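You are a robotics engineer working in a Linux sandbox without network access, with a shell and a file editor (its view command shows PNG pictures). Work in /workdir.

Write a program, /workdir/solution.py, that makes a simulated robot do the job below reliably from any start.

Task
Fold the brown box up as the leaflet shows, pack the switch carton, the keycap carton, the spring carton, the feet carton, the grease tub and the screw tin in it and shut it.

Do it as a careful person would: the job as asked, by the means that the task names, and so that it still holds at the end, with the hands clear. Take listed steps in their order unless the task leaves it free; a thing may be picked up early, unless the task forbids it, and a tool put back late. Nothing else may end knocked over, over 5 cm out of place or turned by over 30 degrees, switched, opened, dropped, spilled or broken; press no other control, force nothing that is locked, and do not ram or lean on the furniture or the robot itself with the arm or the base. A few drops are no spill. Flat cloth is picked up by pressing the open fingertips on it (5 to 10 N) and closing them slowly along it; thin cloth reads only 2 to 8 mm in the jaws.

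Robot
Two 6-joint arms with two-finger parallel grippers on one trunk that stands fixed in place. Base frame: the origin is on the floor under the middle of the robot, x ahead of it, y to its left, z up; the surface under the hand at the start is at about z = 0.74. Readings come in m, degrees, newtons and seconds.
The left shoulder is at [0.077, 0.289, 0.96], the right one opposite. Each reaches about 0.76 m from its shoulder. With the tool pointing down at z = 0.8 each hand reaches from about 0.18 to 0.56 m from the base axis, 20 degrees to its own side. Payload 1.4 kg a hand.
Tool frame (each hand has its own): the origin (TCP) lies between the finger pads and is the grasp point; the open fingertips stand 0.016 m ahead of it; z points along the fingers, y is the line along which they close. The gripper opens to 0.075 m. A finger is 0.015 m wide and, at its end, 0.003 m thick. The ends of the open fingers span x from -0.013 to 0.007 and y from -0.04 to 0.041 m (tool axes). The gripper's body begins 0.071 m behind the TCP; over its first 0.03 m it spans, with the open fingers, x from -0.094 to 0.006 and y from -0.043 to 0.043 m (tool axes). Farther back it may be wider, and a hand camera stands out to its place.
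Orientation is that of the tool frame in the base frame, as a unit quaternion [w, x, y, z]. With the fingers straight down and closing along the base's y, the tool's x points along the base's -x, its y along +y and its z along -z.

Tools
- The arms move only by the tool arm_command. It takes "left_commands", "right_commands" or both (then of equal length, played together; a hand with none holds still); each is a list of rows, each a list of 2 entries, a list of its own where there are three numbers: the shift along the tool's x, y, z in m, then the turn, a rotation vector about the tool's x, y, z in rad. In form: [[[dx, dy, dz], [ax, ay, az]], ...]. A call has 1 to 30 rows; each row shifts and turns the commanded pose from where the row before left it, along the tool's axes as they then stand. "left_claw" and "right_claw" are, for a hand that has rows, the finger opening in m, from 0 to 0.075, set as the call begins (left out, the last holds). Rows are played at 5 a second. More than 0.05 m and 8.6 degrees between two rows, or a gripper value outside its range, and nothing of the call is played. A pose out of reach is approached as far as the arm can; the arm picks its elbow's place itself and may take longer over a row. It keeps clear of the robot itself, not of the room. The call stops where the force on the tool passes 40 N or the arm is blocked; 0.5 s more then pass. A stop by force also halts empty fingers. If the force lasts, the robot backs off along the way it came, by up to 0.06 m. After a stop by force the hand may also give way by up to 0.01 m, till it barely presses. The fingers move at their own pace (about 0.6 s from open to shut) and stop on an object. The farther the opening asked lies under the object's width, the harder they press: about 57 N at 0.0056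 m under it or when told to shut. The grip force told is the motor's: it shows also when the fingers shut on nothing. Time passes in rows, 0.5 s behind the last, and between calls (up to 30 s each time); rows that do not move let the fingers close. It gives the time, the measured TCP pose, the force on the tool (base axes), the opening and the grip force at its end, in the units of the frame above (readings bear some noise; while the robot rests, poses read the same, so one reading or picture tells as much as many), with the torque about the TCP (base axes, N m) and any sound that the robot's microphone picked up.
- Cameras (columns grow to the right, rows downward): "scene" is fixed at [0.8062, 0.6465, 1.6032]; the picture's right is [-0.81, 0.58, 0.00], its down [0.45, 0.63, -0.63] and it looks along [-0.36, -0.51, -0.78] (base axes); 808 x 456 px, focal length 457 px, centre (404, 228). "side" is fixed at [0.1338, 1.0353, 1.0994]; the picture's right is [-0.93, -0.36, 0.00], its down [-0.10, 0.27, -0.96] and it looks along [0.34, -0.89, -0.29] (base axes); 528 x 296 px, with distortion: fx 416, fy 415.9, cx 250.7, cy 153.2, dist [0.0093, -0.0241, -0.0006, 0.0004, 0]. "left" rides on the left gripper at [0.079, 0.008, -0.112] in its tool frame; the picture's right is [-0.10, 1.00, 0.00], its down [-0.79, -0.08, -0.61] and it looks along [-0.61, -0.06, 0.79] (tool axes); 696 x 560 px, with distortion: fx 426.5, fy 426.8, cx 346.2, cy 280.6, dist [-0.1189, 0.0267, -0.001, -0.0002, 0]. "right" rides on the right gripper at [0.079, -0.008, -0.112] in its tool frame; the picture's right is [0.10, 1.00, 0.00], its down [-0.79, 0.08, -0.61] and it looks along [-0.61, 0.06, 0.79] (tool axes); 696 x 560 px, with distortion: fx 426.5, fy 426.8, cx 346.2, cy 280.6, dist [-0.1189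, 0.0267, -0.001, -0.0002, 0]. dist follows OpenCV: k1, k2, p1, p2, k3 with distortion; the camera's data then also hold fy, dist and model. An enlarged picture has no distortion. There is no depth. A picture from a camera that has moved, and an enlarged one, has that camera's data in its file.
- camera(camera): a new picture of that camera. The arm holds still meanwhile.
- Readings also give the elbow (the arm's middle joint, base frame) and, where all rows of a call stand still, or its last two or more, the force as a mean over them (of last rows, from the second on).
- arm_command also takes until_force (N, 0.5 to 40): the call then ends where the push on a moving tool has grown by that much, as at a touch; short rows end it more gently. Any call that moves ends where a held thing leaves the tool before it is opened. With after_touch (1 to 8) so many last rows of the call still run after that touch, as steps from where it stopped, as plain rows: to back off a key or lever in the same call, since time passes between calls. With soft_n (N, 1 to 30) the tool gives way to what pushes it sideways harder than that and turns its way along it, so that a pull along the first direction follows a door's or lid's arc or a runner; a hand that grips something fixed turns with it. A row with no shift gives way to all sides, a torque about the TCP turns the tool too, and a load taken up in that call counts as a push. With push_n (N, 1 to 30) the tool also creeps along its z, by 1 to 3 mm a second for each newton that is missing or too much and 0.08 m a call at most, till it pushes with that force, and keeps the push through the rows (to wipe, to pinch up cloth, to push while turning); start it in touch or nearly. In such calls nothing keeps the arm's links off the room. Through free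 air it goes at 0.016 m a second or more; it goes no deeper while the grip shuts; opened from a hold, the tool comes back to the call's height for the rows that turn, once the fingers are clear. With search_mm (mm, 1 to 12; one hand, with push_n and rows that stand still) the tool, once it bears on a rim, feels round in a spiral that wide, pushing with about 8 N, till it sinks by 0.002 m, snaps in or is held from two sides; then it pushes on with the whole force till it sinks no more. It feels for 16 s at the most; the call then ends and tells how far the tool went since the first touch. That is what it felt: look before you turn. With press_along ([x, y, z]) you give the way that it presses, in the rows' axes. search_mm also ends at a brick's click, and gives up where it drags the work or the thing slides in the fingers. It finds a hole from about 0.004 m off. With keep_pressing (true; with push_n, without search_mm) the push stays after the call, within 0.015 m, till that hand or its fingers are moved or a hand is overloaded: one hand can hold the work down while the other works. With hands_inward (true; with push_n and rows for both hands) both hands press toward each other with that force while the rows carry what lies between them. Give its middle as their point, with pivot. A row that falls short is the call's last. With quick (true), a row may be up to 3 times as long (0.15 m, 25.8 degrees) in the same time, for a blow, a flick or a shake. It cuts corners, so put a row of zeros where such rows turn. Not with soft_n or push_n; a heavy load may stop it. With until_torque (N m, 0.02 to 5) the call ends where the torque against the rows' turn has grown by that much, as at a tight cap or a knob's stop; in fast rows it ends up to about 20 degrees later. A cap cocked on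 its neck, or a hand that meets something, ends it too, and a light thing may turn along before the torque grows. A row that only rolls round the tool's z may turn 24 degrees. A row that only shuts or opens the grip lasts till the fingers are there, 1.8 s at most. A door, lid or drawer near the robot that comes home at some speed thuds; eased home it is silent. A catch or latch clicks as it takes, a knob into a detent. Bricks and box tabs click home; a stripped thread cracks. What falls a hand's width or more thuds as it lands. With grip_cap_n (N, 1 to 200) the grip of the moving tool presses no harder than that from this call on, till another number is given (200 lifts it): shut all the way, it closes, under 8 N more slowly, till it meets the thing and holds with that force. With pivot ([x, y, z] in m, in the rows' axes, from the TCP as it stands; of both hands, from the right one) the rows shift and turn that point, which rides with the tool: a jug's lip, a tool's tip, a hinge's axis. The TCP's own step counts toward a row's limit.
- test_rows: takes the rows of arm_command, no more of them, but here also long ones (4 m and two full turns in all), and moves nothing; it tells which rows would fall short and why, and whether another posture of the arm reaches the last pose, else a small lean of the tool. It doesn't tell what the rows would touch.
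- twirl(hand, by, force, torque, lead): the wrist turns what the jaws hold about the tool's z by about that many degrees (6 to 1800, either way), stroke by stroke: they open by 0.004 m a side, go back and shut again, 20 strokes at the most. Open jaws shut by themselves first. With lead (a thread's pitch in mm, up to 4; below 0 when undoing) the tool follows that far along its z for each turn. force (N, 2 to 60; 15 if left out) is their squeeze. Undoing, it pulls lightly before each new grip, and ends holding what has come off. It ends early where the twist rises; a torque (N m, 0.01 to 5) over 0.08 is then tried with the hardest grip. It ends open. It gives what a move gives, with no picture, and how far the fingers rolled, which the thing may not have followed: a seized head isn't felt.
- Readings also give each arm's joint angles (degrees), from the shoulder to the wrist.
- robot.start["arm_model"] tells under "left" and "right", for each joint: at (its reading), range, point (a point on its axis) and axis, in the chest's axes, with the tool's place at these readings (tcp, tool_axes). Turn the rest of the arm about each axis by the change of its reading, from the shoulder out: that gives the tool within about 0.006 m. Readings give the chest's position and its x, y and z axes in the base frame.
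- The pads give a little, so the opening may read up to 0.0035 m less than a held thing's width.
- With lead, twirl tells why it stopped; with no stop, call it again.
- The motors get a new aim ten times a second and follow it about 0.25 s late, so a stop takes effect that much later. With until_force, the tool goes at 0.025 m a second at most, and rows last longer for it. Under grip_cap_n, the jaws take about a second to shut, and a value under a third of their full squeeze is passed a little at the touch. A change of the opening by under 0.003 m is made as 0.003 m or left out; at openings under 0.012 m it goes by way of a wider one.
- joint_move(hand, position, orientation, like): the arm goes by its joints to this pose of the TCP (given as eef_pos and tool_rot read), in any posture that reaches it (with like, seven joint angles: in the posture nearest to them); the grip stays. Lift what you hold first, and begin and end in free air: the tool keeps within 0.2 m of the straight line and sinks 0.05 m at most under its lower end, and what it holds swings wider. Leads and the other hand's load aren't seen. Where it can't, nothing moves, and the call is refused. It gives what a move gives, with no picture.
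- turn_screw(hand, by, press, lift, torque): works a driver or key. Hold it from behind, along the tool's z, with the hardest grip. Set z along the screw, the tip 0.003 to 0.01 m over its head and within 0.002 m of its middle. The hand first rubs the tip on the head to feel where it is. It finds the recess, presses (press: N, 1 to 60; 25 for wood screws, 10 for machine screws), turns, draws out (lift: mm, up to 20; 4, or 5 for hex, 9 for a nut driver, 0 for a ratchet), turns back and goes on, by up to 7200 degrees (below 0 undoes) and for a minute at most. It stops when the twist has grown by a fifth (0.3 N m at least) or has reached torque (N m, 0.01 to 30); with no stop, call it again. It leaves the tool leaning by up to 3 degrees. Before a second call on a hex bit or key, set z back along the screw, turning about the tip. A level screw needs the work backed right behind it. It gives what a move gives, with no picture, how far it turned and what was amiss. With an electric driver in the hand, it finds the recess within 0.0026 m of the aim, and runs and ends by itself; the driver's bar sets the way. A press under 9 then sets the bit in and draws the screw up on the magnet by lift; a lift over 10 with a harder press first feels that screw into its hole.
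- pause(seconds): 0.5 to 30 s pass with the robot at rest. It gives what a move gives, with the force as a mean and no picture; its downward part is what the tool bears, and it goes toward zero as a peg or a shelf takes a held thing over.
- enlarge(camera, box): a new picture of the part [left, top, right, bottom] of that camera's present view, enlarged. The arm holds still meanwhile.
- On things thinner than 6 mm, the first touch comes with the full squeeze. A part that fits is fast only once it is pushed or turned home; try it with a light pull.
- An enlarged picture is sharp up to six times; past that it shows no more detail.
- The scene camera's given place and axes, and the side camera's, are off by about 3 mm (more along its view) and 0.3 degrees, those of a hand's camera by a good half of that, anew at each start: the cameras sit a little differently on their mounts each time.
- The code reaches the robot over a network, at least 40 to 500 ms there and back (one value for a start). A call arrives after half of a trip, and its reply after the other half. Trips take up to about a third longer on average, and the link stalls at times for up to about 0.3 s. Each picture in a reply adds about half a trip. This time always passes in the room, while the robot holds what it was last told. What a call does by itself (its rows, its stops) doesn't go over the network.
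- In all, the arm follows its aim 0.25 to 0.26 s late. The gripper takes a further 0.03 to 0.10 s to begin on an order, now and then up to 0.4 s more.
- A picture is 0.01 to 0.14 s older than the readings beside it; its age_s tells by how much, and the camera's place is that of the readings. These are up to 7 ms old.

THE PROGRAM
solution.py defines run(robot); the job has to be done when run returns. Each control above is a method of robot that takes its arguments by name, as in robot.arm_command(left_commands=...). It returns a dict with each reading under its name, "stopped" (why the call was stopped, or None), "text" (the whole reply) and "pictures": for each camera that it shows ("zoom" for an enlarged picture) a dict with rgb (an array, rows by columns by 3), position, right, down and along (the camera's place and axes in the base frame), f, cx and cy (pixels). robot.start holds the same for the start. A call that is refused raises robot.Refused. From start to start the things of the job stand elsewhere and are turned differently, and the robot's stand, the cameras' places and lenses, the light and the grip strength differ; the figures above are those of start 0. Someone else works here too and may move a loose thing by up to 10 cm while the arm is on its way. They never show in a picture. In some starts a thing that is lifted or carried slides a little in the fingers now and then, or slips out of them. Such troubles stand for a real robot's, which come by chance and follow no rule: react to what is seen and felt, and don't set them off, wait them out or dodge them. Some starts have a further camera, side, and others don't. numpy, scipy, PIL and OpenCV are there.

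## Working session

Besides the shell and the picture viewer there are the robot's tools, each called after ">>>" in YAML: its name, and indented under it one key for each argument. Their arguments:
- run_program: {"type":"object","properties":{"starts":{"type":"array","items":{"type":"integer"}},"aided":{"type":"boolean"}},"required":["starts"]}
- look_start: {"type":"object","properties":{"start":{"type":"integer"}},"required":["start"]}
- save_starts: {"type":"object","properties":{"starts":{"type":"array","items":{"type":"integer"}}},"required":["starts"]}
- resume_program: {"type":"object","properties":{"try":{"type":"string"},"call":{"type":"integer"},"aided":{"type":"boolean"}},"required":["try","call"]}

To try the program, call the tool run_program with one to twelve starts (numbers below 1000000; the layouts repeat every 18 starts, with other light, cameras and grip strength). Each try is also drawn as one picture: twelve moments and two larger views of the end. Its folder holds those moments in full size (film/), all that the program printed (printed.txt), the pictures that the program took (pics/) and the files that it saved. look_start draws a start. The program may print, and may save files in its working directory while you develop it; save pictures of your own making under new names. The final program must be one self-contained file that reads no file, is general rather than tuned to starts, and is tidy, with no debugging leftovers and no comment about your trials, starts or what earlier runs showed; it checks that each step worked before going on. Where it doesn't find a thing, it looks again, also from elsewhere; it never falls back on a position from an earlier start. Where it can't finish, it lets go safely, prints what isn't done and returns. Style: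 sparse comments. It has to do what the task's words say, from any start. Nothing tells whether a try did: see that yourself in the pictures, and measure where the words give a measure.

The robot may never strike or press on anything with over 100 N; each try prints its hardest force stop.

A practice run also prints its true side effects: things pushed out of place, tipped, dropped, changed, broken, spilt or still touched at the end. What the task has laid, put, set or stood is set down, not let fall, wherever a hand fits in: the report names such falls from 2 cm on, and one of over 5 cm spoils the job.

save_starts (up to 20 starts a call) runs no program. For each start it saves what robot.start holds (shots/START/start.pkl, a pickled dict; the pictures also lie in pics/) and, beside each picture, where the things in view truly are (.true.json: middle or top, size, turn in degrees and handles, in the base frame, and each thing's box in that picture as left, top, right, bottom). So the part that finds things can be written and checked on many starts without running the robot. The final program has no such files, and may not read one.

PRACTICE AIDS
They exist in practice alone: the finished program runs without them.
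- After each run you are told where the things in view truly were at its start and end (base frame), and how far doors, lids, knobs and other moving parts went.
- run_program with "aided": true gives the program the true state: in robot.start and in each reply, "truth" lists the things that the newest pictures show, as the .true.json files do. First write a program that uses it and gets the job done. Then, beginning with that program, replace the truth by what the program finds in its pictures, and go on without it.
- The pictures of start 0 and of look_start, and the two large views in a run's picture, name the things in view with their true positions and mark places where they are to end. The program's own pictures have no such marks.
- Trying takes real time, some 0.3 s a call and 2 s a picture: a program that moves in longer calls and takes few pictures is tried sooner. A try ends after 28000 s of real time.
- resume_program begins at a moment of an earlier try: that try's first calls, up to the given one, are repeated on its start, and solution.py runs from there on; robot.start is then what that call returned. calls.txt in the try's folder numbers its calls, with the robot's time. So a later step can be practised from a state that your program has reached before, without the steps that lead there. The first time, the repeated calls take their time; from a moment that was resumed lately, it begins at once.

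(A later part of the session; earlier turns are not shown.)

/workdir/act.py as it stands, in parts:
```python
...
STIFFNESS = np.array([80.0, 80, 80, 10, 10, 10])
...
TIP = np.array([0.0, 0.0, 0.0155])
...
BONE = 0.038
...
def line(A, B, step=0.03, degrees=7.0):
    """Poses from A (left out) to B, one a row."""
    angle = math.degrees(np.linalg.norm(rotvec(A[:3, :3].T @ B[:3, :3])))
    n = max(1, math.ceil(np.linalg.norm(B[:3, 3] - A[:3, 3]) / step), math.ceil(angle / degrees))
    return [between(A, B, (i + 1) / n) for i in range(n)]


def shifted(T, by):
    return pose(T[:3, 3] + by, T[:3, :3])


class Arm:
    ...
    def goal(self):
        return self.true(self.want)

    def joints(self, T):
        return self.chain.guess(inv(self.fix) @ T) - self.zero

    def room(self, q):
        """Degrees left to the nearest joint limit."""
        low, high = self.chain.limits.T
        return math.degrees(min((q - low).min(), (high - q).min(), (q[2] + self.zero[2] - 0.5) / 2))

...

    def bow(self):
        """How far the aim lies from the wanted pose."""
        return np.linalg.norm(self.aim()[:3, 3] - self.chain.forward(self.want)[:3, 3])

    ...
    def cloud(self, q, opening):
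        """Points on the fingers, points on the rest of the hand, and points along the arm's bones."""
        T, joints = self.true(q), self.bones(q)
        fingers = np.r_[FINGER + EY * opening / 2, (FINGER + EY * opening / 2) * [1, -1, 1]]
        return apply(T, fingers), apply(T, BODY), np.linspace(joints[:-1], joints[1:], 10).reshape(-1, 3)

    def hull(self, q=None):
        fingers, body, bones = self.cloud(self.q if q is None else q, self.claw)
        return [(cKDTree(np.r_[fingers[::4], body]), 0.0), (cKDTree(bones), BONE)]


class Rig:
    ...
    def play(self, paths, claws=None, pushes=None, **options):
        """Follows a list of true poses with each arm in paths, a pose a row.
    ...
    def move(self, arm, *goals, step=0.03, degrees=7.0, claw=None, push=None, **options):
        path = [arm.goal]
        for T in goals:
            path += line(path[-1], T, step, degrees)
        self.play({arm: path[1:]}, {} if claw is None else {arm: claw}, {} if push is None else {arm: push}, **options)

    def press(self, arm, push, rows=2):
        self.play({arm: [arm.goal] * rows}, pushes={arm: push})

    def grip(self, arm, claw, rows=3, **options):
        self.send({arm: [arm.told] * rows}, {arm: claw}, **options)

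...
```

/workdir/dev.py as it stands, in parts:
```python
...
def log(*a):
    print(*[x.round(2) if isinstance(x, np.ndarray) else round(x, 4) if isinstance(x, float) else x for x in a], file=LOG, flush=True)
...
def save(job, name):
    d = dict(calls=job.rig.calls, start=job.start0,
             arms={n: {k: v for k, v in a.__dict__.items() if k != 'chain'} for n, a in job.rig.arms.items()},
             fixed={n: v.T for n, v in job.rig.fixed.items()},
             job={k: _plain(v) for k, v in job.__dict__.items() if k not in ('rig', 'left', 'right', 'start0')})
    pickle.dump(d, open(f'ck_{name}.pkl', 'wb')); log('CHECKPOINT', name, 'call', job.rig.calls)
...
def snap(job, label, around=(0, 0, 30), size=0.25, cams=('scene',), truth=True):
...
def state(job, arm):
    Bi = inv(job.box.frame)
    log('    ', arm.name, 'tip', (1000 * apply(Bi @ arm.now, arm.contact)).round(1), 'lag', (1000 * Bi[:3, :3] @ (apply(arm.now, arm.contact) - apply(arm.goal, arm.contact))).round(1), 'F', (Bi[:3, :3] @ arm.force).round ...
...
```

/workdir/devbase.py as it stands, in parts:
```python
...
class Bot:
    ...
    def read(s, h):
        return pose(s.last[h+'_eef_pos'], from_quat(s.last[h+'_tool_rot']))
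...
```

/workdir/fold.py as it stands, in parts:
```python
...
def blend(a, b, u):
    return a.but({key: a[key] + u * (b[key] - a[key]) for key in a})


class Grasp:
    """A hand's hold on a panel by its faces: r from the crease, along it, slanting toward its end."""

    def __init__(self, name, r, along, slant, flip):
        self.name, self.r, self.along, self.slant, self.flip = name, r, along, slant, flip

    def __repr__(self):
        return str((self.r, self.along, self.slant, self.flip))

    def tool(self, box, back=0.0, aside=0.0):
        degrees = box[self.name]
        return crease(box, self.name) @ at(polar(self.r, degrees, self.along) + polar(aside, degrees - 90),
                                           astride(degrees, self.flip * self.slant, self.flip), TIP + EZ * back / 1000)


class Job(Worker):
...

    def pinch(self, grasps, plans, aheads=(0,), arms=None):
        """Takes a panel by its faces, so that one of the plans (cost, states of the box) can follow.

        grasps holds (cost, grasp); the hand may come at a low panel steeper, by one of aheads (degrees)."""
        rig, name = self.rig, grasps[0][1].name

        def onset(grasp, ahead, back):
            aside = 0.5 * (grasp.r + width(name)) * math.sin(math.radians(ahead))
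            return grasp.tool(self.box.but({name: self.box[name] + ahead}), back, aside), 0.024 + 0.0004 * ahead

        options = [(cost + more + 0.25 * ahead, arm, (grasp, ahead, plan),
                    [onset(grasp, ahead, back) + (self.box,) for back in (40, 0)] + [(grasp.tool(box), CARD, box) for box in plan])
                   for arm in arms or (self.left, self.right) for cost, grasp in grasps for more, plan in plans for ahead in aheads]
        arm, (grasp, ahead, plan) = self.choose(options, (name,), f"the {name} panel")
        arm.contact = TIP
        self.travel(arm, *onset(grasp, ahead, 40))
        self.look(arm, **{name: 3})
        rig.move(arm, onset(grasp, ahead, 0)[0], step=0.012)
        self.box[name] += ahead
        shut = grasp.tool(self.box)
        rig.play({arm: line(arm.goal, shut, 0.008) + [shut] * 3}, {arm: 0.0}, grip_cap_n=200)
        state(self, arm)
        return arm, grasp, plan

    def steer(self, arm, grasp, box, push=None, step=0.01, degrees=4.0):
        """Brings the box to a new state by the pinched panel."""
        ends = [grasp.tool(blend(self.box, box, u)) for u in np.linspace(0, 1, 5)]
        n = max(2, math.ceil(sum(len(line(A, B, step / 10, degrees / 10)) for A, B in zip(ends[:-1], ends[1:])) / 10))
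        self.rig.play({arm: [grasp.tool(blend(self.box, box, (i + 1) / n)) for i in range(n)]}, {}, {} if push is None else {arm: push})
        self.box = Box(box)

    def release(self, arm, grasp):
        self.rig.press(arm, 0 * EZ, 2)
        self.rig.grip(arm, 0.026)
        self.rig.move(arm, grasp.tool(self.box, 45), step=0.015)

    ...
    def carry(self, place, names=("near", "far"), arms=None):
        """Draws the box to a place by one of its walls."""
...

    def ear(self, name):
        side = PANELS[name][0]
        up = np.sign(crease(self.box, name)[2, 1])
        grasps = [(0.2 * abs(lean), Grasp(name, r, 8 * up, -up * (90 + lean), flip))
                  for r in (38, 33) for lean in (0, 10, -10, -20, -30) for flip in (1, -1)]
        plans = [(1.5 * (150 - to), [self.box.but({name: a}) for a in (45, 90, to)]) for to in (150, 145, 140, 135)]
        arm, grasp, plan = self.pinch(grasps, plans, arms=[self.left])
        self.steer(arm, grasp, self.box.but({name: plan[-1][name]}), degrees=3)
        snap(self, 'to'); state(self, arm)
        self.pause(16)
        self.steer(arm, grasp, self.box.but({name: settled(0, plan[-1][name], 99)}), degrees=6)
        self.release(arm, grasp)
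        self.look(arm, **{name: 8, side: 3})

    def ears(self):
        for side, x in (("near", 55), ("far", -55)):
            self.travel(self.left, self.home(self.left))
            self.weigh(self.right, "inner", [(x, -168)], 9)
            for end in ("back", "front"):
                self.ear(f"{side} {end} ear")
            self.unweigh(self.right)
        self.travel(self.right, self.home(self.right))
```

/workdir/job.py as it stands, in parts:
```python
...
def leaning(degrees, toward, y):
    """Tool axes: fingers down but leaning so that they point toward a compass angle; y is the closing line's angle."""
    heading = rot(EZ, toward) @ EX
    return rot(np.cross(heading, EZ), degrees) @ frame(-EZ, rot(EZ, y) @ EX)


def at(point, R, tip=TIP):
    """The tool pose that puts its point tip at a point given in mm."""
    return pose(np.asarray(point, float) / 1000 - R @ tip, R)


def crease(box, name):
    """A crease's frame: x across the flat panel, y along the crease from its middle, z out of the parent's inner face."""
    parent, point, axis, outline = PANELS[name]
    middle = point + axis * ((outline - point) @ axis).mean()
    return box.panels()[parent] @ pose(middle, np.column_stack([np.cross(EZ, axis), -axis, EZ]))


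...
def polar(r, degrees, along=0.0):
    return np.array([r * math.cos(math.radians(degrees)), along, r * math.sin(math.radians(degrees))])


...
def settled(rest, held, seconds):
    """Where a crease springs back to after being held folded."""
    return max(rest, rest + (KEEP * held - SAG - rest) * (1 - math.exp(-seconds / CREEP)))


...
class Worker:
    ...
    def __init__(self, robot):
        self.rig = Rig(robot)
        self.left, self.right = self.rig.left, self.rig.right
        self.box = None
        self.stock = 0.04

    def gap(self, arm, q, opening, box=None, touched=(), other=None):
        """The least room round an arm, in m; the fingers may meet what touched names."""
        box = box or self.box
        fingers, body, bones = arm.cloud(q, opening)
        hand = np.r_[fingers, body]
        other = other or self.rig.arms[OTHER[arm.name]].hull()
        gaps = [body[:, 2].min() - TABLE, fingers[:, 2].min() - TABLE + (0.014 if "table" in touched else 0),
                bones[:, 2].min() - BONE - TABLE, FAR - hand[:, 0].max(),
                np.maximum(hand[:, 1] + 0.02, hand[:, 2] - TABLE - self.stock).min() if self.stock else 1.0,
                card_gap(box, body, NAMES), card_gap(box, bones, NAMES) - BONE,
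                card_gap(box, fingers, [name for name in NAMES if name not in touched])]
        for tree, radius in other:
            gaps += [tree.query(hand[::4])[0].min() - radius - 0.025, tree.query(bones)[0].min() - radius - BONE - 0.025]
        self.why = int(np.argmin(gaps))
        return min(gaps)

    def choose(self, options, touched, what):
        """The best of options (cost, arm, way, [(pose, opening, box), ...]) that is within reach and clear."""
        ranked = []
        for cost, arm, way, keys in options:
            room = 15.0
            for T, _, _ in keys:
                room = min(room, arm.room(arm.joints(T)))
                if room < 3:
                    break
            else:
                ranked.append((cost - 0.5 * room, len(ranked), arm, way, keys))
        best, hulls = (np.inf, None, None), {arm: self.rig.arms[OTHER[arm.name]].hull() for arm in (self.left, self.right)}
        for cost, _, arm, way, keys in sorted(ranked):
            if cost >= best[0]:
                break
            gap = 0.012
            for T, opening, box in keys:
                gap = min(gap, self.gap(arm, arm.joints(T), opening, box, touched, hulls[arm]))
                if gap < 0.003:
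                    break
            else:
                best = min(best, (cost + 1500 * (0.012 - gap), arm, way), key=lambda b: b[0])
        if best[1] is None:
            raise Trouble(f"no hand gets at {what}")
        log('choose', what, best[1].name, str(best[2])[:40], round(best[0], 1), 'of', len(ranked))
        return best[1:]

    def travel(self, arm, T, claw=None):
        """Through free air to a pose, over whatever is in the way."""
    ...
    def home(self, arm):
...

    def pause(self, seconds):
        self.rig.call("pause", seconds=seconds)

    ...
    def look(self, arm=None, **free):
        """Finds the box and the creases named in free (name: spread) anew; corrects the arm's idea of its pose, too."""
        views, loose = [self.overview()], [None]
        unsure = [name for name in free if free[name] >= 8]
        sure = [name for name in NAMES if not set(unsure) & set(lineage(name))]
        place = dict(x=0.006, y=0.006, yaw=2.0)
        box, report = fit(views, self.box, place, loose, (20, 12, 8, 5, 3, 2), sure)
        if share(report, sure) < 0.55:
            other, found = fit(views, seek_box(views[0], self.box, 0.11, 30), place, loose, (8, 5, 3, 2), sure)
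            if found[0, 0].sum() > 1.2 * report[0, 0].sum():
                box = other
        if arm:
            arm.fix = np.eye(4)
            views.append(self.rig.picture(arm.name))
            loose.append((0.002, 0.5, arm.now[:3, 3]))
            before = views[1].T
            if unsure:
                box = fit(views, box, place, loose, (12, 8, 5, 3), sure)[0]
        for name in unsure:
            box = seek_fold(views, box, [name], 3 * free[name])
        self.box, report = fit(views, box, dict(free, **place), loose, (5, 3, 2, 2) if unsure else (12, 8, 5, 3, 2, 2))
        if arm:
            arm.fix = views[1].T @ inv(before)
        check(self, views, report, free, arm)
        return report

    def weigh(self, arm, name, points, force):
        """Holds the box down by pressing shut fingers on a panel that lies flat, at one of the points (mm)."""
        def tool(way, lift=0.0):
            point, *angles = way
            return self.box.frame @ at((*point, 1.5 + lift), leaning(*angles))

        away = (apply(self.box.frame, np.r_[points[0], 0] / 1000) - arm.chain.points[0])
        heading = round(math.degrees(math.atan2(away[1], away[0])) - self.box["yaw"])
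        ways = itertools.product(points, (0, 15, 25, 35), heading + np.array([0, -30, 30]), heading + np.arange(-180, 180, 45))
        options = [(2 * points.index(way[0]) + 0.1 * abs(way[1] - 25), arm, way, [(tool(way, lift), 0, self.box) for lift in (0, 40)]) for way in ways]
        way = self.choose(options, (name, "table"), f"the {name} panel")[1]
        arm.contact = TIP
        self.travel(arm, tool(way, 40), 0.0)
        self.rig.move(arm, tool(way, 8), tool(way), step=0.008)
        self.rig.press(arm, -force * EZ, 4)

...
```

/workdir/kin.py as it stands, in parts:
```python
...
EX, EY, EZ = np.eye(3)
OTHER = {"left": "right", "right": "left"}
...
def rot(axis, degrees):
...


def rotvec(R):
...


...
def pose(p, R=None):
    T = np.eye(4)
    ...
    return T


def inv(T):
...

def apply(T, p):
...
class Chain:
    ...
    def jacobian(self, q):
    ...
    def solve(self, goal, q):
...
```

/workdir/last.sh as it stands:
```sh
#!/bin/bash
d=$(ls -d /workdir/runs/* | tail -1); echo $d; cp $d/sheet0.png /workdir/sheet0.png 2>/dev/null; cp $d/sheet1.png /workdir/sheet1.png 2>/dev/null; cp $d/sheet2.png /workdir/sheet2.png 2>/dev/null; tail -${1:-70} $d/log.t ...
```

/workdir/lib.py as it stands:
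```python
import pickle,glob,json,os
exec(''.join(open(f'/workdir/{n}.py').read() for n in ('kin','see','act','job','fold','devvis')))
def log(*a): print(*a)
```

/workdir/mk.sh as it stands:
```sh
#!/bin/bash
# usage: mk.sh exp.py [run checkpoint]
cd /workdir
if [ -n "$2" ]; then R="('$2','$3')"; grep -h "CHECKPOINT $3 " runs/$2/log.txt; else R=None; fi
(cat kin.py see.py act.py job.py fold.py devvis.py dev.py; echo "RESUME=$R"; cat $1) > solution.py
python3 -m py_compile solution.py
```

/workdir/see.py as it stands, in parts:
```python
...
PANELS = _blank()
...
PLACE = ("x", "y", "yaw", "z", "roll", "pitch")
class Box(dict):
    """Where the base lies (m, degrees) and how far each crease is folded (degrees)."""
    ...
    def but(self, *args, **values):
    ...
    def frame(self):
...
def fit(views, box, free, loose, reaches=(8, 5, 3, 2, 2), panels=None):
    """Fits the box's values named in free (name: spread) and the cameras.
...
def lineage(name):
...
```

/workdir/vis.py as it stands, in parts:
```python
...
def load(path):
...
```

View /workdir/start0/pics/000_scene.png

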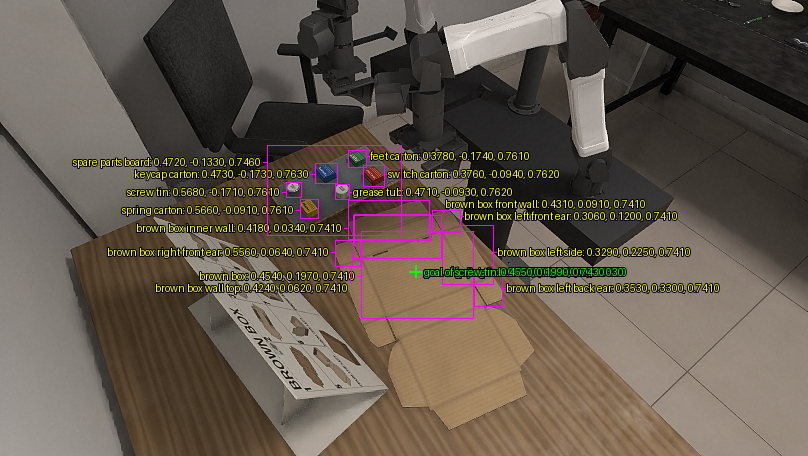

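```bash
cd /workdir && python3 - <<'EOF'
import re
s=open('job.py').read()
s=s.replace('''        other = other or self.rig.arms[OTHER[arm.name]].hull()
''','''        other = self.rig.arms[OTHER[arm.name]].hull() if other is None else other
''')
s=s.replace('''    def choose(self, options, touched, what):
        """The best of options (cost, arm, way, [(pose, opening, box), ...]) that is within reach and clear."""''','''    def choose(self, options, touched, what, avoid=None):
        """The best of options (cost, arm, way, [(pose, opening, box), ...]) that is within reach and clear.

        avoid stands in for the other arm's present hull."""''')
s=s.replace('''        best, hulls = (np.inf, None, None), {arm: self.rig.arms[OTHER[arm.name]].hull() for arm in (self.left, self.right)}
''','''        best = (np.inf, None, None)
        hulls = {arm: self.other(arm).hull() if avoid is None else avoid for arm in (self.left, self.right)}
''')
s=s.replace("self.rig.arms[OTHER[arm.name]]","self.other(arm)")
s=s.replace('''        self.stock = 0.04

''','''        self.stock = 0.04
        self.weight = None

    def other(self, arm):
        return self.rig.arms[OTHER[arm.name]]

''')
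a=s.index('    def weigh(')
s=s[:a]+'''    def weigh(self, arm, spots, force, avoid=None):
        """Holds the box down by pressing shut fingers on it at one of the spots (panel, x, y in mm), clear of avoid."""
        def tool(way, lift=0.0):
            (_, x, y), *angles = way
            return self.box.frame @ at((x, y, 1.5 + lift), leaning(*angles))

        touched = [spot[0] for spot in spots] + ["table"]
        if self.weight is arm:
            if self.gap(arm, arm.q, 0, touched=touched, other=avoid) > 0.005:
                return
            self.unweigh()
        away = apply(self.box.frame, np.r_[spots[0][1:], 0] / 1000) - arm.chain.points[0]
        heading = round(math.degrees(math.atan2(away[1], away[0])) - self.box["yaw"])
        ways = itertools.product(spots, (0, 15, 25, 35, 45), heading + np.array([0, -30, 30, -60, 60]), heading + np.arange(-180, 180, 45))
        options = [(2 * spots.index(way[0]) + 0.1 * abs(way[1] - 25), arm, way, [(tool(way, lift), 0, self.box) for lift in (0, 40)])
                   for way in ways]
        way = self.choose(options, touched, "a place to hold the box down", avoid)[1]
        arm.contact = TIP
        self.travel(arm, tool(way, 40), 0.0)
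        self.rig.move(arm, tool(way, 8), tool(way), step=0.008)
        self.rig.press(arm, -force * EZ, 4)
        self.weight = arm

    def unweigh(self):
        arm, self.weight = self.weight, None
        if arm:
            self.rig.press(arm, 0 * EZ, 4)
            self.rig.move(arm, shifted(arm.goal, 0.04 * EZ), step=0.015)

    def rest(self, arm):
        if self.weight is arm:
            self.unweigh()
        self.travel(arm, self.home(arm))
'''
open('job.py','w').write(s)

s=open('act.py').read()
s=s.replace('''    def hull(self, q=None):
        fingers, body, bones = self.cloud(self.q if q is None else q, self.claw)
        return [(cKDTree(np.r_[fingers[::4], body]), 0.0), (cKDTree(bones), BONE)]
''','''    def hull(self, poses=None):
        """What the arm takes up now, or at all these poses."""
        postures = [self.q] if poses is None else map(self.joints, poses)
        fingers, body, bones = map(np.concatenate, zip(*[self.cloud(q, self.claw) for q in postures]))
        return [(cKDTree(np.r_[fingers[::4], body]), 0.0), (cKDTree(bones), BONE)]
''')
open('act.py','w').write(s)

s=open('fold.py').read()
s=s.replace('''    def pinch(self, grasps, plans, aheads=(0,), arms=None):''','''    def pinch(self, grasps, plans, aheads=(0,), arms=None, spots=None):''')
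s=s.replace('''the hand may come at a low panel steeper, by one of aheads (degrees)."""''','''the hand may come at a low panel steeper, by one of aheads (degrees).
        With spots, the other hand first holds the box down at one of them."""''')
s=s.replace('''        arm, (grasp, ahead, plan) = self.choose(options, (name,), f"the {name} panel")
''','''        arm, (grasp, ahead, plan) = self.choose(options, (name,), f"the {name} panel", [] if spots else None)
        if spots:
            poses = [onset(grasp, ahead, back)[0] for back in (40, 0)] + [grasp.tool(box, back) for box in plan for back in (0, 45)]
            self.weigh(self.other(arm), spots, 9, arm.hull(poses) + arm.hull())
''')
a=s.index('    def ear(self')
s=s[:a]+'''    def ear(self, name):
        """Bends an ear well past square, so that it springs back to square."""
        side = PANELS[name][0]
        up = np.sign(crease(self.box, name)[2, 1])
        grasps = [(0.2 * abs(lean), Grasp(name, r, 8 * up, -up * (90 + lean), flip))
                  for r in (38, 33) for lean in (0, 10, -10, -20, -30) for flip in (1, -1)]
        plans = [(1.5 * (152 - to), [self.box.but({name: a}) for a in (30, 60, 90, 120, to)]) for to in (152, 148, 144, 140)]
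        across = 1 if side == "near" else -1
        spots = [("inner", across * x, -172) for x in (75, 40, 0)]
        arm, grasp, plan = self.pinch(grasps, plans, arms=[self.left], spots=spots)
        rest, to = self.box[name], plan[-1][name]
        self.steer(arm, grasp, self.box.but({name: to}), degrees=3)
        snap(self, 'to'); state(self, arm)
        self.pause(18)
        self.steer(arm, grasp, self.box.but({name: settled(rest, to, 99)}), degrees=6)
        self.release(arm, grasp)
        self.look(arm, **{name: 8, side: 3})

    def ears(self):
        for side, ends in (("near", ("front", "back")), ("far", ("front", "back"))):
            self.rest(self.left)
            for end in ends:
                self.ear(f"{side} {end} ear")
        self.rest(self.right)
'''
open('fold.py','w').write(s)
EOF
cat > e11.py <<'EOF'
def experiment(job):
    job.weight=None
    job.ears(); save(job,'ears'); snap(job,'done',size=0.35)
EOF
./mk.sh e11.py 026_start4 placed
```

```text
CHECKPOINT placed call 413
```

>>> resume_program:
  try: "026_start4"
  call: 413
  aided: true

```text
start 4: the program ran to its end; ended at 842 s after 78 calls; force stops 0; side effects: none; picture: runs/027_start4/film.png
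truly, at the start (base frame, m): brown box middle [0.457, 0.197, 0.741], turned -11.0 degrees; switch carton middle [0.389, -0.084, 0.762], turned -93.0 degrees; brown box inside top [0.457, 0.199, 0.743], turned -11.0 degrees; keycap carton middle [0.479, -0.169, 0.763], turned -93.0 degrees; spring carton middle [0.579, -0.095, 0.761], turned -93.0 degrees; feet carton middle [0.384, -0.164, 0.761], turned -93.0 degrees; grease tub middle [0.484, -0.089, 0.762], turned -93.0 degrees; screw tin middle [0.574, -0.175, 0.761], turned -93.0 degrees; brown box left front ear middle [0.311, 0.115, 0.741], turned to -0.0 degrees (shut 90.0, open 0.0); brown box left side middle [0.331, 0.221, 0.741], turned to 0.0 degrees (shut 90.0, open 0.0); brown box front wall middle [0.437, 0.091, 0.741], turned to -0.0 degrees (shut 90.0, open 0.0); brown box wall top middle [0.431, 0.061, 0.741], turned to -0.0 degrees (shut 90.0, open 0.0); brown box inner wall middle [0.426, 0.032, 0.741], turned to -0.0 degrees (shut 90.0, open 0.0); brown box left back ear middle [0.351, 0.326, 0.741], turned to 0.0 degrees (shut 90.0, open 0.0); brown box back wall middle [0.477, 0.303, 0.741], turned to -0.0 degrees (shut 90.0, open 0.0); brown box right front ear middle [0.563, 0.068, 0.741], turned to -0.0 degrees (shut 90.0, open 0.0)
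truly, at the end (base frame, m): brown box middle [0.379, 0.221, 0.742], turned -5.0 degrees; switch carton middle [0.389, -0.084, 0.762], turned -93.0 degrees; brown box inside top [0.379, 0.223, 0.743], turned -5.0 degrees; keycap carton middle [0.479, -0.169, 0.763], turned -93.0 degrees; spring carton middle [0.579, -0.095, 0.761], turned -93.0 degrees; feet carton middle [0.384, -0.164, 0.761], turned -93.0 degrees; grease tub middle [0.484, -0.089, 0.762], turned -93.0 degrees; screw tin middle [0.574, -0.175, 0.761], turned -93.0 degrees; brown box right back ear middle [0.461, 0.292, 0.771], turned to 89.8 degrees (shut 90.0, open 0.0); brown box right side middle [0.482, 0.211, 0.768], turned to 84.9 degrees (shut 90.0, open 0.0); brown box back wall middle [0.389, 0.329, 0.742], turned to -0.1 degrees (shut 90.0, open 0.0); brown box left back ear middle [0.31, 0.306, 0.773], turned to 90.4 degrees (shut 90.0, open 0.0); brown box right front ear middle [0.446, 0.133, 0.77], turned to 83.4 degrees (shut 90.0, open 0.0); brown box lid middle [0.399, 0.431, 0.741], turned to 0.1 degrees (shut 90.0, open 0.0); brown box right lid wing middle [0.516, 0.424, 0.742], turned to 0.2 degrees (shut 90.0, open 0.0); brown box left side middle [0.274, 0.231, 0.768], turned to 80.6 degrees (shut 90.0, open 0.0)
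truly, parts that move: brown box left front ear turns from 90 (shut) to 0 (open) degrees: -0 at the start, -0.7 to 150 on the way, 88.5 at the end; brown box left side turns from 90 (shut) to 0 (open) degrees: 0 at the start, 0 to 82.1 on the way, 80.6 at the end; brown box front wall turns from 90 (shut) to 0 (open) degrees: -0 at the start, -0.6 to 1.5 on the way, 0 at the end; brown box wall top turns from 90 (shut) to 0 (open) degrees: -0 at the start, -0.2 to 0.1 on the way, -0 at the end; brown box inner wall turns from 90 (shut) to 0 (open) degrees: -0 at the start, -0 to 0.3 on the way, 0 at the end; brown box left back ear turns from 90 (shut) to 0 (open) degrees: 0 at the start, -0.7 to 152.3 on the way, 90.4 at the end; brown box back wall turns from 90 (shut) to 0 (open) degrees: -0 at the start, -1.4 to 0.3 on the way, -0.1 at the end; brown box right front ear turns from 90 (shut) to 0 (open) degrees: -0 at the start, -10.5 to 142.4 on the way, 83.4 at the end
```

```bash
cd /workdir && ./last.sh 50
```

```text
/workdir/runs/027_start4
choose the near front ear panel left ((38, np.float64(-8.0), np.float64(90.0) -1.5 of 40
choose a place to hold the box down right (('inner', 75, -172), 25, np.int64(79),  -7.5 of 357
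look 421 0.69/291 0.60/71 [-0.1 -2.9  0.2] err 5.1 -9.1 -0.9 near front ear=0/-1
     left tip [-107.6 -120.2   33.9] lag [ 0.9 -4.2 -3.6] F [ 0.  -0.3  0.8] open 2.1 grip 59.4 q [ 53.  19. 132.  25.  98. -46.]
[0] to | x 0.3762 y 0.2223 yaw -5.0 z 0.743 tilt 1 near front ear=150 near=79 far front ear=-10 front=1 near back ear=-1
     left tip [-92.3 -49.2  36.6] lag [-1.  -4.8 -4.2] F [0.6 1.3 0.9] open 2.0 grip 59.6 q [ 18.   9. 143.  21.  92.  71.]
look 433 0.81/292 0.63/158 [ 0.6 -2.8  1.3] err 5.5 -9.6 -1.1 near=80/79 near front ear=85/89
choose the near back ear panel left ((38, np.float64(8.0), np.float64(-90.0) -1.5 of 40
look 437 0.74/143 0.68/66 [1.4 1.7 1.4] err 5.4 -9.5 -1.1 near back ear=0/-1
     left tip [-107.   109.9   33.9] lag [ 0.9 -6.1 -3.7] F [-0.1  0.3  1.2] open 1.9 grip 60.2 q [-23.   7. 147.  21.  86.  60.]
[1] to | x 0.3753 y 0.2222 yaw -4.5 z 0.744 tilt 2 near back ear=152 near=82 far front ear=-10 front=2 back=-1 near front ear=89
     left tip [-92.3  48.8  39.7] lag [-2.   4.4 -0.9] F [0.3 4.2 3.4] open 1.9 grip 60.5 q [ 17.   9. 142.  24.  93. -53.]
look 449 0.70/180 0.70/155 [ 1.4 -1.6  2.7] err 5.5 -9.2 -1.2 near=81/81 near back ear=94/90
choose the far front ear panel left ((38, np.float64(8.0), np.float64(-90.0) 22.2 of 12
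choose a place to hold the box down right (('inner', -75, -172), 25, np.int64(62), -7.5 of 385
   TEXT 455 right hand out of reach, approached as far as the arm can: row 1 (row 1: the arm would meet the robot's body; short by 0.008 m and 1.0 degrees)
look 458 0.74/317 0.65/80 [-1.5  1.6 -1.6] err 5.4 -9.5 -1.2 far front ear=-10/-10
     left tip [ 111.3 -118.9   33. ] lag [ 0.5 -3.5 -4.6] F [0.2 0.7 2.5] open 2.1 grip 59.8 q [ 21.  55.  67.  65.  89. 114.]
[2] to | x 0.3759 y 0.2214 yaw -4.7 z 0.742 tilt 0 far front ear=142 far=85 near front ear=88 far back ear=-10 near=81
     left tip [ 81.1 -47.2  35.6] lag [-1.   0.1 -4. ] F [-0.8  1.6  2.8] open 2.1 grip 59.7 q [ 21.  57.  64.  67.  89. -39.]
look 470 0.69/315 0.69/80 [-0.5 -0.2 -3.1] err 6.6 -9.7 -0.8 far=85/85 far front ear=81/84
choose the far back ear panel left ((38, np.float64(-8.0), np.float64(80.0) 9.1 of 20
look 474 0.77/242 0.64/103 [-1.3  0.5 -0.5] err 6.3 -9.5 -0.9 far back ear=-10/-10
     left tip [111.9 112.   32.6] lag [ 0.5 -3.4 -4.8] F [0.5 0.4 4.3] open 2.0 grip 60.2 q [  -1.   55.   67.   69.   81. -109.]
[3] to | x 0.3782 y 0.2209 yaw -5.3 z 0.742 tilt 0 far back ear=152 far=85 near front ear=88 far front ear=83
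     left tip [87.1 43.9 33.7] lag [ 0.2 -0.6 -5.8] F [-1.2  1.2  1. ] open 2.0 grip 59.6 q [ 5. 48. 80. 55. 99. 59.]
look 486 0.70/240 0.73/88 [-0.9 -1.3 -0.1] err 5.3 -9.6 -1.0 far=84/85 far back ear=91/90
CHECKPOINT ears call 490
[4] done | x 0.3790 y 0.2210 yaw -5.6 z 0.742 tilt 0 far back ear=90 far=85 near back ear=90 far front ear=83 near=81
```

View /workdir/sheet0.png

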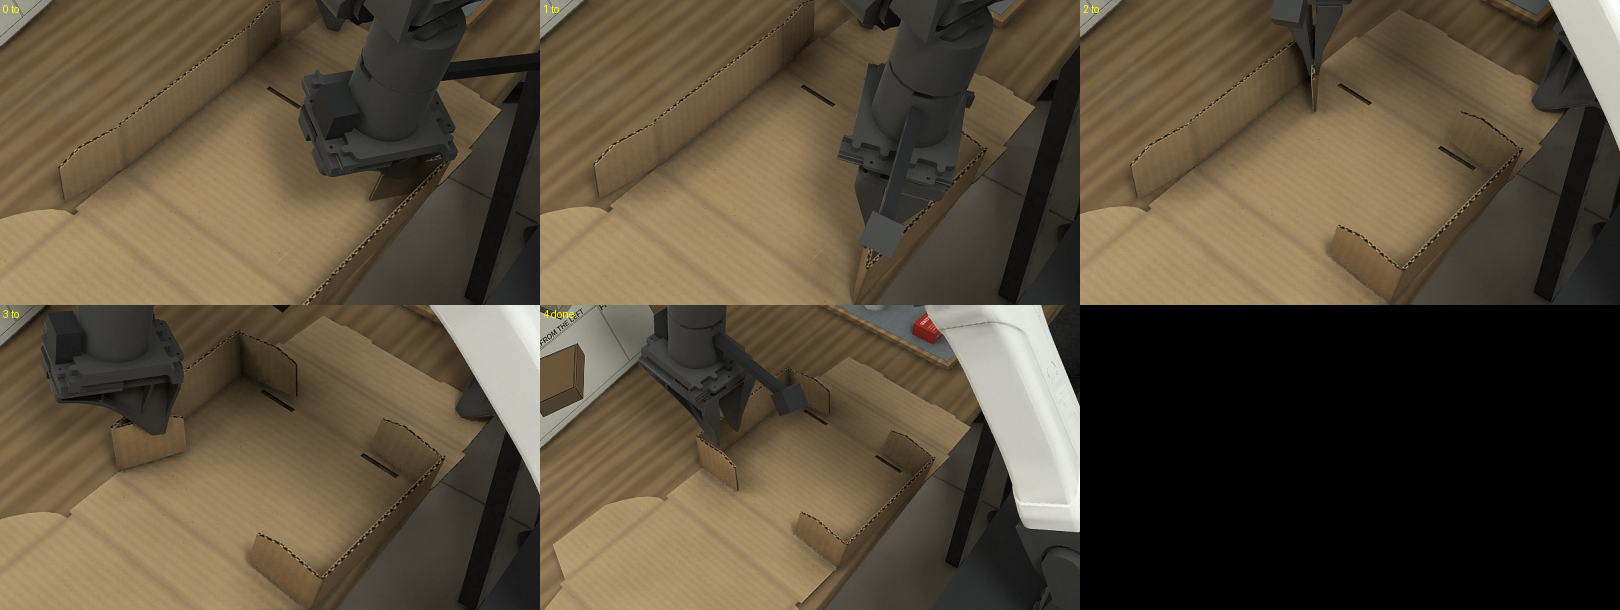

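```bash
cd /workdir && sed -n '450,458p' runs/027_start4/calls.txt | cut -c1-260; cat > t13.py <<'EOF'
from lib import *
s=pickle.load(open('shots/4/start.pkl','rb'))
class R: start=s
job=Job(R); L,Rr=job.left,job.right
print(Rr.chain.points, s['arm_model']['right'].keys())
box=Box(x=0.381,y=0.213,yaw=-5.6)
for y in range(62-180,62+180,45):
    T=box.frame@at((-75,-172,1.5),leaning(25,62,y)); q=Rr.joints(T)
    f,b,bo=Rr.cloud(q,0)
    low=b[b[:,2]<0.83]
    print(y,round(Rr.room(q)),np.degrees(q).round(),b.min(0),low.min(0) if len(low) else '')
EOF
python3 t13.py
```

```text
450 719.3 s arm_command
451 721.3 s arm_command
452 722.5 s arm_command
453 728.6 s arm_command
454 730.5 s arm_command
455 731.4 s arm_command
456 736.5 s arm_command
457 736.6 s enlarge
458 736.9 s camera
[[ 0.0602 -0.3     0.9193]
 [ 0.0765 -0.3115  0.9602]
 [ 0.0947 -0.3244  1.2233]
 [ 0.3005 -0.4701  1.2279]
 [ 0.3331 -0.4932  1.1541]
 [ 0.3008 -0.4707  1.1186]] dict_keys(['at', 'range', 'point', 'axis', 'slides', 'tcp', 'tool_axes'])
-118 35 [ 64.  34. 125.  -3.  93. -83.] [ 0.1598 -0.0843  0.7948] [ 0.1602 -0.0322  0.7948]
-73 -11 [  62.   33.  132.  -10.   93. -129.] [ 0.1576 -0.0695  0.7726] [ 0.1651 -0.0493  0.7726]
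-28 -62 [  57.   32.  136.  -13.   90. -180.] [ 0.1721 -0.1018  0.7753] [ 0.1754 -0.089   0.7753]
17 -12 [ 51.  32. 133. -10.  88. 130.] [ 0.2078 -0.1051  0.7726] [ 0.2204 -0.0853  0.7726]
62 34 [ 49.  34. 125.  -3.  87.  84.] [ 0.1541 -0.0964  0.7948] [ 0.2318 -0.0798  0.7948]
107 44 [ 52.  35. 117.   3.  88.  41.] [ 0.1471 -0.0581  0.7983] [ 0.1576 -0.0349  0.7983]
152 43 [ 57.  36. 114.   5.  90.   0.] [ 0.1786 -0.0981  0.8033] [ 0.1856 -0.0939  0.8033]
197 44 [ 62.  35. 117.   3.  92. -40.] [ 0.1907 -0.1081  0.7983] [ 0.2037 -0.0975  0.7983]
```

View /workdir/runs/027_start4/film.png

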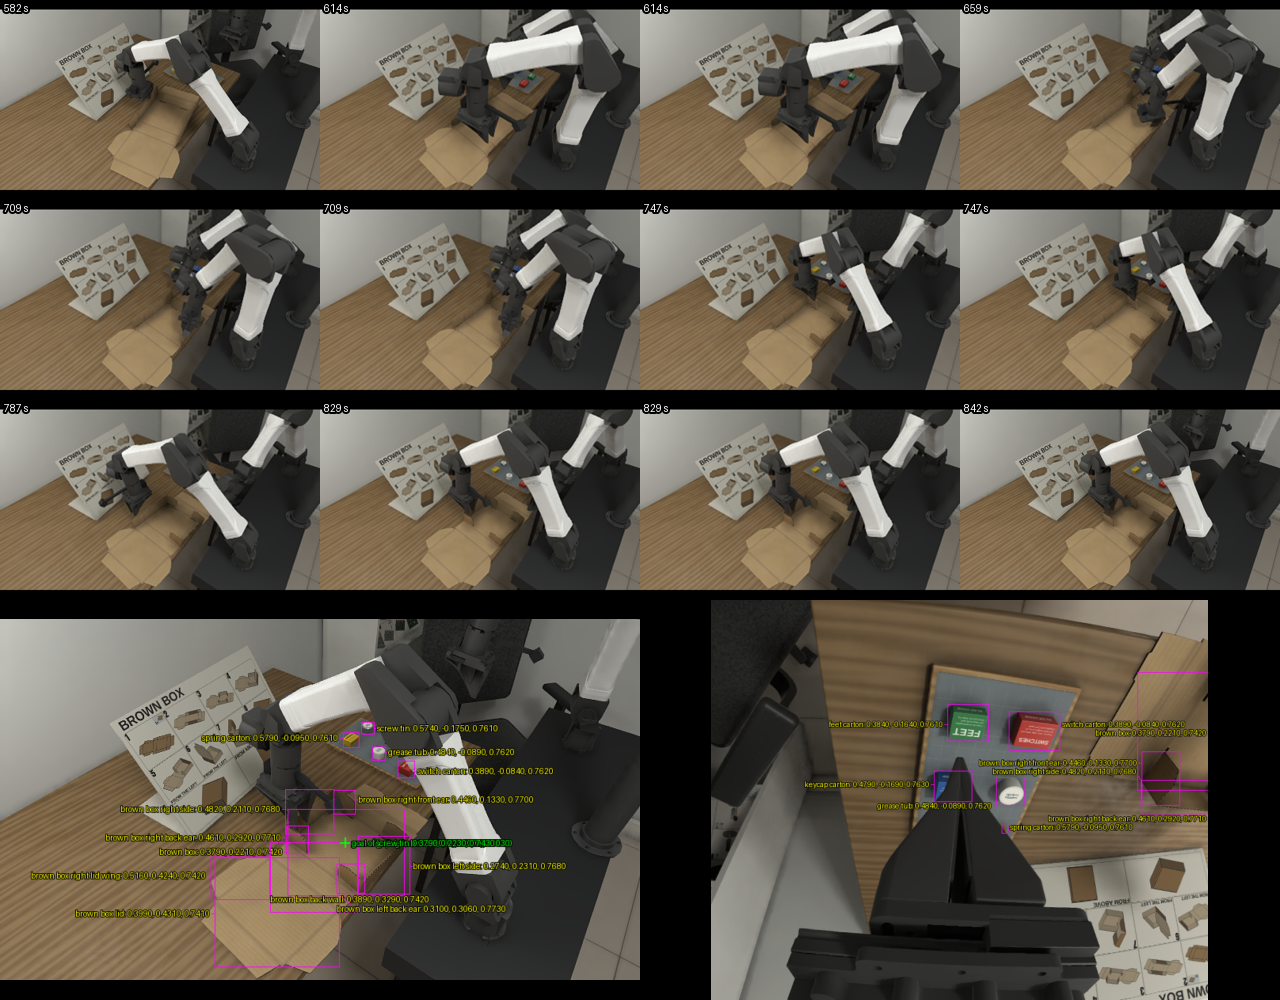

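```bash
cd /workdir && python3 - <<'EOF'
s=open('act.py').read()
s=s.replace('''    def bow(self):''','''    def missing(self):
        """The push that would make up for how far the touching point trails its goal."""
        T, J = self.chain.jacobian(self.want + self.zero)
        J = J[:3] + np.cross(J[3:].T, T[:3, :3] @ self.contact).T
        return np.linalg.solve(J / STIFFNESS @ J.T, apply(self.goal, self.contact) - apply(self.now, self.contact))

    def bow(self):''')
s=s.replace('''    def grip(self, arm, claw''','''    def track(self, arm, T, claw=None, most=(7, 15)):
        """One step against the card's spring, pushing harder by what the last step fell short (most: level, upright)."""
        push = arm.push + 0.8 * arm.missing()
        push[:2] *= most[0] / max(np.linalg.norm(push[:2]), most[0])
        push[2] = np.clip(push[2], -most[1], most[1])
        self.play({arm: [T]}, {} if claw is None else {arm: claw}, {arm: push})

    def grip(self, arm, claw''')
open('act.py','w').write(s)

s=open('fold.py').read()
s=s.replace('''class Grasp:''','''def tipped(box, degrees):
    """The box tipped about its back crease so that its front rises, or for less than 0 about its front crease."""
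    rise = 0.0815 * math.sin(math.radians(abs(degrees)))
    return box.but(roll=-degrees, z=rise, back=box["back"] + max(degrees, 0))


def bent(box, name, by):
    """The box with a panel turned further; creases in a row share the turn."""
    names = lineage(name)[:-1] if name in ("inner", "tuck") else [name]
    return box.but({name: box[name] + by / len(names) for name in names})


class Grasp:''')
s=s.replace("        self.box[name] += ahead\n","        self.box = bent(self.box, name, ahead)\n")
a=s.index('    def steer('); b=s.index('    def release(')
s=s[:a]+'''    def steer(self, holds, box, pushes=None, step=0.01, degrees=4.0):
        """Brings the box to a new state by the pinched panels; holds gives each arm's grasp."""
        n = 2
        for grasp in holds.values():
            ends = [grasp.tool(blend(self.box, box, u)) for u in np.linspace(0, 1, 5)]
            n = max(n, math.ceil(sum(len(line(A, B, step / 10, degrees / 10)) for A, B in zip(ends[:-1], ends[1:])) / 10))
        states = [blend(self.box, box, (i + 1) / n) for i in range(n)]
        self.rig.play({arm: list(map(grasp.tool, states)) for arm, grasp in holds.items()}, {}, pushes)
        self.box = Box(box)

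'''+s[b:]
import re
s=re.sub(r"self\.steer\(arm, grasp, (.*?), (-\d \* EZ)",r"self.steer({arm: grasp}, \1, {arm: \2}",s)
s=s.replace("self.steer(arm, grasp,","self.steer({arm: grasp},")
s+='''
    def wall_grasps(self, name):
        return [(0.1 * abs(slant) + 0.05 * abs(along), Grasp(name, 33, along, slant, flip))
                for along in (0, -30, 30) for slant in (0, 15, -15, 30, -30) for flip in (1, -1)]

    def front(self):
        """One hand tips the box so that the other can take the flat front by its faces and raise it."""
        left, right, flat = self.left, self.right, self.box
        _, side, (raised,) = self.pinch(self.wall_grasps("near"), [(0, [tipped(flat, 11)])], arms=[left])
        self.steer({left: side}, raised, {left: 1.0 * EZ}, degrees=2)
        self.look(roll=3, pitch=2, z=0.004, front=2, back=3)
        snap(self, 'tipped', size=0.4); log(dict(self.box))
        grasps = [(0.1 * abs(slant) + 0.05 * abs(along), Grasp("inner", 36, along, slant, flip))
                  for along in (0, -15, 15) for slant in (0, 15, -15, 30, -30) for flip in (1, -1)]
        plans = [(0.7 * (105 - turn), [bent(flat, "inner", 55), bent(flat, "inner", turn)]) for turn in (105, 98, 90, 82)]
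        _, grasp, plan = self.pinch(grasps, plans, (20, 27, 34), [right])
        snap(self, 'pinched', size=0.4)
        self.steer({left: side, right: grasp}, plan[0], {left: -5 * EZ, right: 0 * EZ})
        self.steer({right: grasp}, plan[1], {right: -3 * EZ})
        self.pause(15)
        snap(self, 'held', size=0.4); state(self, left); state(self, right)
        self.steer({right: grasp}, flat.but({name: settled(flat[name], plan[1][name], 99) for name in ("front", "rim", "inner")}), {right: 0 * EZ})
        self.release(right, grasp)
        self.release(left, side)
        self.look(right, front=5, rim=5, inner=5)

    def roll(self):
        """A finger rolls the inner wall over the ears; then the jaws squeeze it home against the front wall."""
        rig, arm = self.rig, self.right
        start = self.box
        stages = [(start, 42, 8), (start.but(front=90, rim=35, inner=35), 25, 56), (start.but(front=90, rim=60, inner=60), 12, 54),
                  (start.but(front=90, rim=75, inner=75), 3, 32), (start.but(front=90, rim=90, inner=90), 0, 10)]

        def tool(way, box, lean, opening, back=0.0):
            along, slant, flip = way
            point = apply(inv(box.frame) @ crease(box, "inner"), polar(0.036, box["inner"], along / 1000) + polar(0.0015 + back, box["inner"] - 90))
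            R = rot(EX, lean) @ rot(EY, slant) @ frame(-EZ, flip * EY)
            return box.frame @ at(1000 * point, R, TIP + EY * flip * opening / 2000)

        options = [(0.1 * abs(way[1]) + 0.05 * abs(way[0]), arm, way, [(tool(way, *stage), stage[2] / 1000, stage[0]) for stage in stages])
                   for way in itertools.product((0, -15, 15), (0, -10, -20), (1, -1))]
        way = self.choose(options, ("front", "rim", "inner", "near front ear", "far front ear"), "the inner wall", [])[1]
        self.weigh(self.left, [("base", 0, 55), ("base", 0, 70)], 15, arm.hull([tool(way, *stage) for stage in stages]))
        self.travel(arm, tool(way, *stages[0], 0.02) @ pose(-0.02 * EZ), stages[0][2] / 1000)
        self.look(arm, front=3, rim=3, inner=3)
        rig.move(arm, tool(way, *stages[0], 0.012), tool(way, *stages[0], 0.004), step=0.008)
        for a, b, n in zip(stages, stages[1:], (16, 7, 6, 6)):
            for u in np.arange(1, n + 1) / n:
                box, lean, opening = blend(a[0], b[0], u), a[1] + u * (b[1] - a[1]), a[2] + u * (b[2] - a[2])
                rig.track(arm, tool(way, box, lean, opening), opening / 1000)
                arm.contact = TIP + EY * way[2] * opening / 2000
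                log('push', self.box.frame[:3, :3].T @ arm.push); state(self, arm)
                if u in (0.5, 1): snap(self, f'{box["front"]:.0f} {box["rim"]:.0f}', (0, -70, 30), 0.25)
        self.box = stages[-1][0]
        return way
'''
open('fold.py','w').write(s)
s=open('job.py').read()
s=s.replace('''        box, report = fit(views, self.box, place, loose, (20''','''        box, report = fit(views, self.box, dict(place, **{key: free[key] for key in PLACE if key in free}), loose, (20''')
open('job.py','w').write(s)
EOF
grep -n "steer" fold.py | cut -c1-170
cat > e13.py <<'EOF'
def probe(job):
    arm=job.right
    for z,yy in ((0.80,90),(0.80,0),(0.9,90)):
        T=pose([0.30,-0.05,z],leaning(0,0,yy)); d=inv(arm.told)@T
        rows=[[d[:3,3].tolist(),rotvec(d[:3,:3]).tolist()]]+[[(T[:3,:3].T@[-0.005,0,0]).tolist(),[0,0,0]]]*29
        r=job.rig.robot.test_rows(right_commands=rows); job.rig.calls+=1; log(z,yy,r['text'][:330])
def experiment(job):
    probe(job)
    job.rest(job.left)
    job.ear('far front ear'); job.rest(job.right)
    job.carry(dict(x=0.385,y=0.185,yaw=-6)); save(job,'ears')
    job.front(); save(job,'front'); snap(job,'done',size=0.35)
EOF
./mk.sh e13.py 027_start4 ears
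```

```text
120:    def steer(self, holds, box, pushes=None, step=0.01, degrees=4.0):
151:                    self.steer({arm: grasp}, plan[0], {arm: -4 * EZ})
154:                        self.steer({arm: grasp}, plan[1], step=0.006, degrees=2)
157:                    self.steer({arm: grasp}, self.box, {arm: -5 * EZ})
159:                    self.steer({arm: grasp}, self.box.but({name: to}), degrees=2.5)
162:                    self.steer({arm: grasp}, self.box.but({name: settled(rest, to, 99)}), {arm: -2 * EZ}, degrees=6)
180:        self.steer({arm: grasp}, self.box.but(place), step=0.006, degrees=2)
195:        self.steer({arm: grasp}, self.box.but({name: to}), degrees=3)
198:        self.steer({arm: grasp}, self.box.but({name: settled(rest, to, 99)}), degrees=6)
217:        self.steer({left: side}, raised, {left: 1.0 * EZ}, degrees=2)
225:        self.steer({left: side, right: grasp}, plan[0], {left: -5 * EZ, right: 0 * EZ})
226:        self.steer({right: grasp}, plan[1], {right: -3 * EZ})
229:        self.steer({right: grasp}, flat.but({name: settled(flat[name], plan[1][name], 99) for name in ("front", "rim", "inner")}), {right: 0 * EZ})
CHECKPOINT ears call 490
```

>>> resume_program:
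  try: "027_start4"
  call: 490
  aided: true

```text
start 4: the program ran to its end; ended at 969 s after 63 calls; force stops 0; side effects: none; picture: runs/028_start4/film.png
truly, at the start (base frame, m): brown box middle [0.457, 0.197, 0.741], turned -11.0 degrees; switch carton middle [0.389, -0.084, 0.762], turned -93.0 degrees; brown box inside top [0.457, 0.199, 0.743], turned -11.0 degrees; keycap carton middle [0.479, -0.169, 0.763], turned -93.0 degrees; spring carton middle [0.579, -0.095, 0.761], turned -93.0 degrees; feet carton middle [0.384, -0.164, 0.761], turned -93.0 degrees; grease tub middle [0.484, -0.089, 0.762], turned -93.0 degrees; screw tin middle [0.574, -0.175, 0.761], turned -93.0 degrees; brown box left front ear middle [0.311, 0.115, 0.741], turned to -0.0 degrees (shut 90.0, open 0.0); brown box left side middle [0.331, 0.221, 0.741], turned to 0.0 degrees (shut 90.0, open 0.0); brown box front wall middle [0.437, 0.091, 0.741], turned to -0.0 degrees (shut 90.0, open 0.0); brown box wall top middle [0.431, 0.061, 0.741], turned to -0.0 degrees (shut 90.0, open 0.0); brown box inner wall middle [0.426, 0.032, 0.741], turned to -0.0 degrees (shut 90.0, open 0.0); brown box left back ear middle [0.351, 0.326, 0.741], turned to 0.0 degrees (shut 90.0, open 0.0); brown box back wall middle [0.477, 0.303, 0.741], turned to -0.0 degrees (shut 90.0, open 0.0); brown box right front ear middle [0.563, 0.068, 0.741], turned to -0.0 degrees (shut 90.0, open 0.0)
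truly, at the end (base frame, m): brown box middle [0.385, 0.197, 0.742], turned -4.0 degrees; switch carton middle [0.389, -0.084, 0.762], turned -93.0 degrees; brown box inside top [0.385, 0.198, 0.743], turned -4.0 degrees; keycap carton middle [0.479, -0.169, 0.763], turned -93.0 degrees; spring carton middle [0.579, -0.095, 0.761], turned -93.0 degrees; grease tub middle [0.484, -0.089, 0.762], turned -93.0 degrees; screw tin middle [0.574, -0.175, 0.761], turned -93.0 degrees; brown box left side middle [0.28, 0.204, 0.768], turned to 80.8 degrees (shut 90.0, open 0.0); brown box left front ear middle [0.303, 0.123, 0.772], turned to 88.4 degrees (shut 90.0, open 0.0); brown box left back ear middle [0.314, 0.28, 0.772], turned to 90.3 degrees (shut 90.0, open 0.0); brown box inner wall middle [0.373, 0.029, 0.742], turned to 0.3 degrees (shut 90.0, open 0.0); brown box wall top middle [0.376, 0.059, 0.742], turned to 0.2 degrees (shut 90.0, open 0.0); brown box front wall middle [0.378, 0.089, 0.742], turned to 0.1 degrees (shut 90.0, open 0.0); brown box right front ear middle [0.454, 0.112, 0.771], turned to 88.3 degrees (shut 90.0, open 0.0); brown box back wall middle [0.393, 0.305, 0.742], turned to -0.0 degrees (shut 90.0, open 0.0); brown box right back ear middle [0.465, 0.269, 0.771], turned to 89.7 degrees (shut 90.0, open 0.0)
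truly, parts that move: brown box left front ear turns from 90 (shut) to 0 (open) degrees: -0 at the start, -0.7 to 150 on the way, 88.4 at the end; brown box left side turns from 90 (shut) to 0 (open) degrees: 0 at the start, 0 to 82.8 on the way, 80.8 at the end; brown box front wall turns from 90 (shut) to 0 (open) degrees: -0 at the start, -0.8 to 1.5 on the way, 0.1 at the end; brown box wall top turns from 90 (shut) to 0 (open) degrees: -0 at the start, -0.2 to 0.3 on the way, 0.2 at the end; brown box inner wall turns from 90 (shut) to 0 (open) degrees: -0 at the start, -0 to 0.4 on the way, 0.3 at the end; brown box left back ear turns from 90 (shut) to 0 (open) degrees: 0 at the start, -0.7 to 152.3 on the way, 90.3 at the end; brown box back wall turns from 90 (shut) to 0 (open) degrees: -0 at the start, -1.4 to 10.7 on the way, -0 at the end; brown box right front ear turns from 90 (shut) to 0 (open) degrees: -0 at the start, -10.5 to 151 on the way, 88.3 at the end
```

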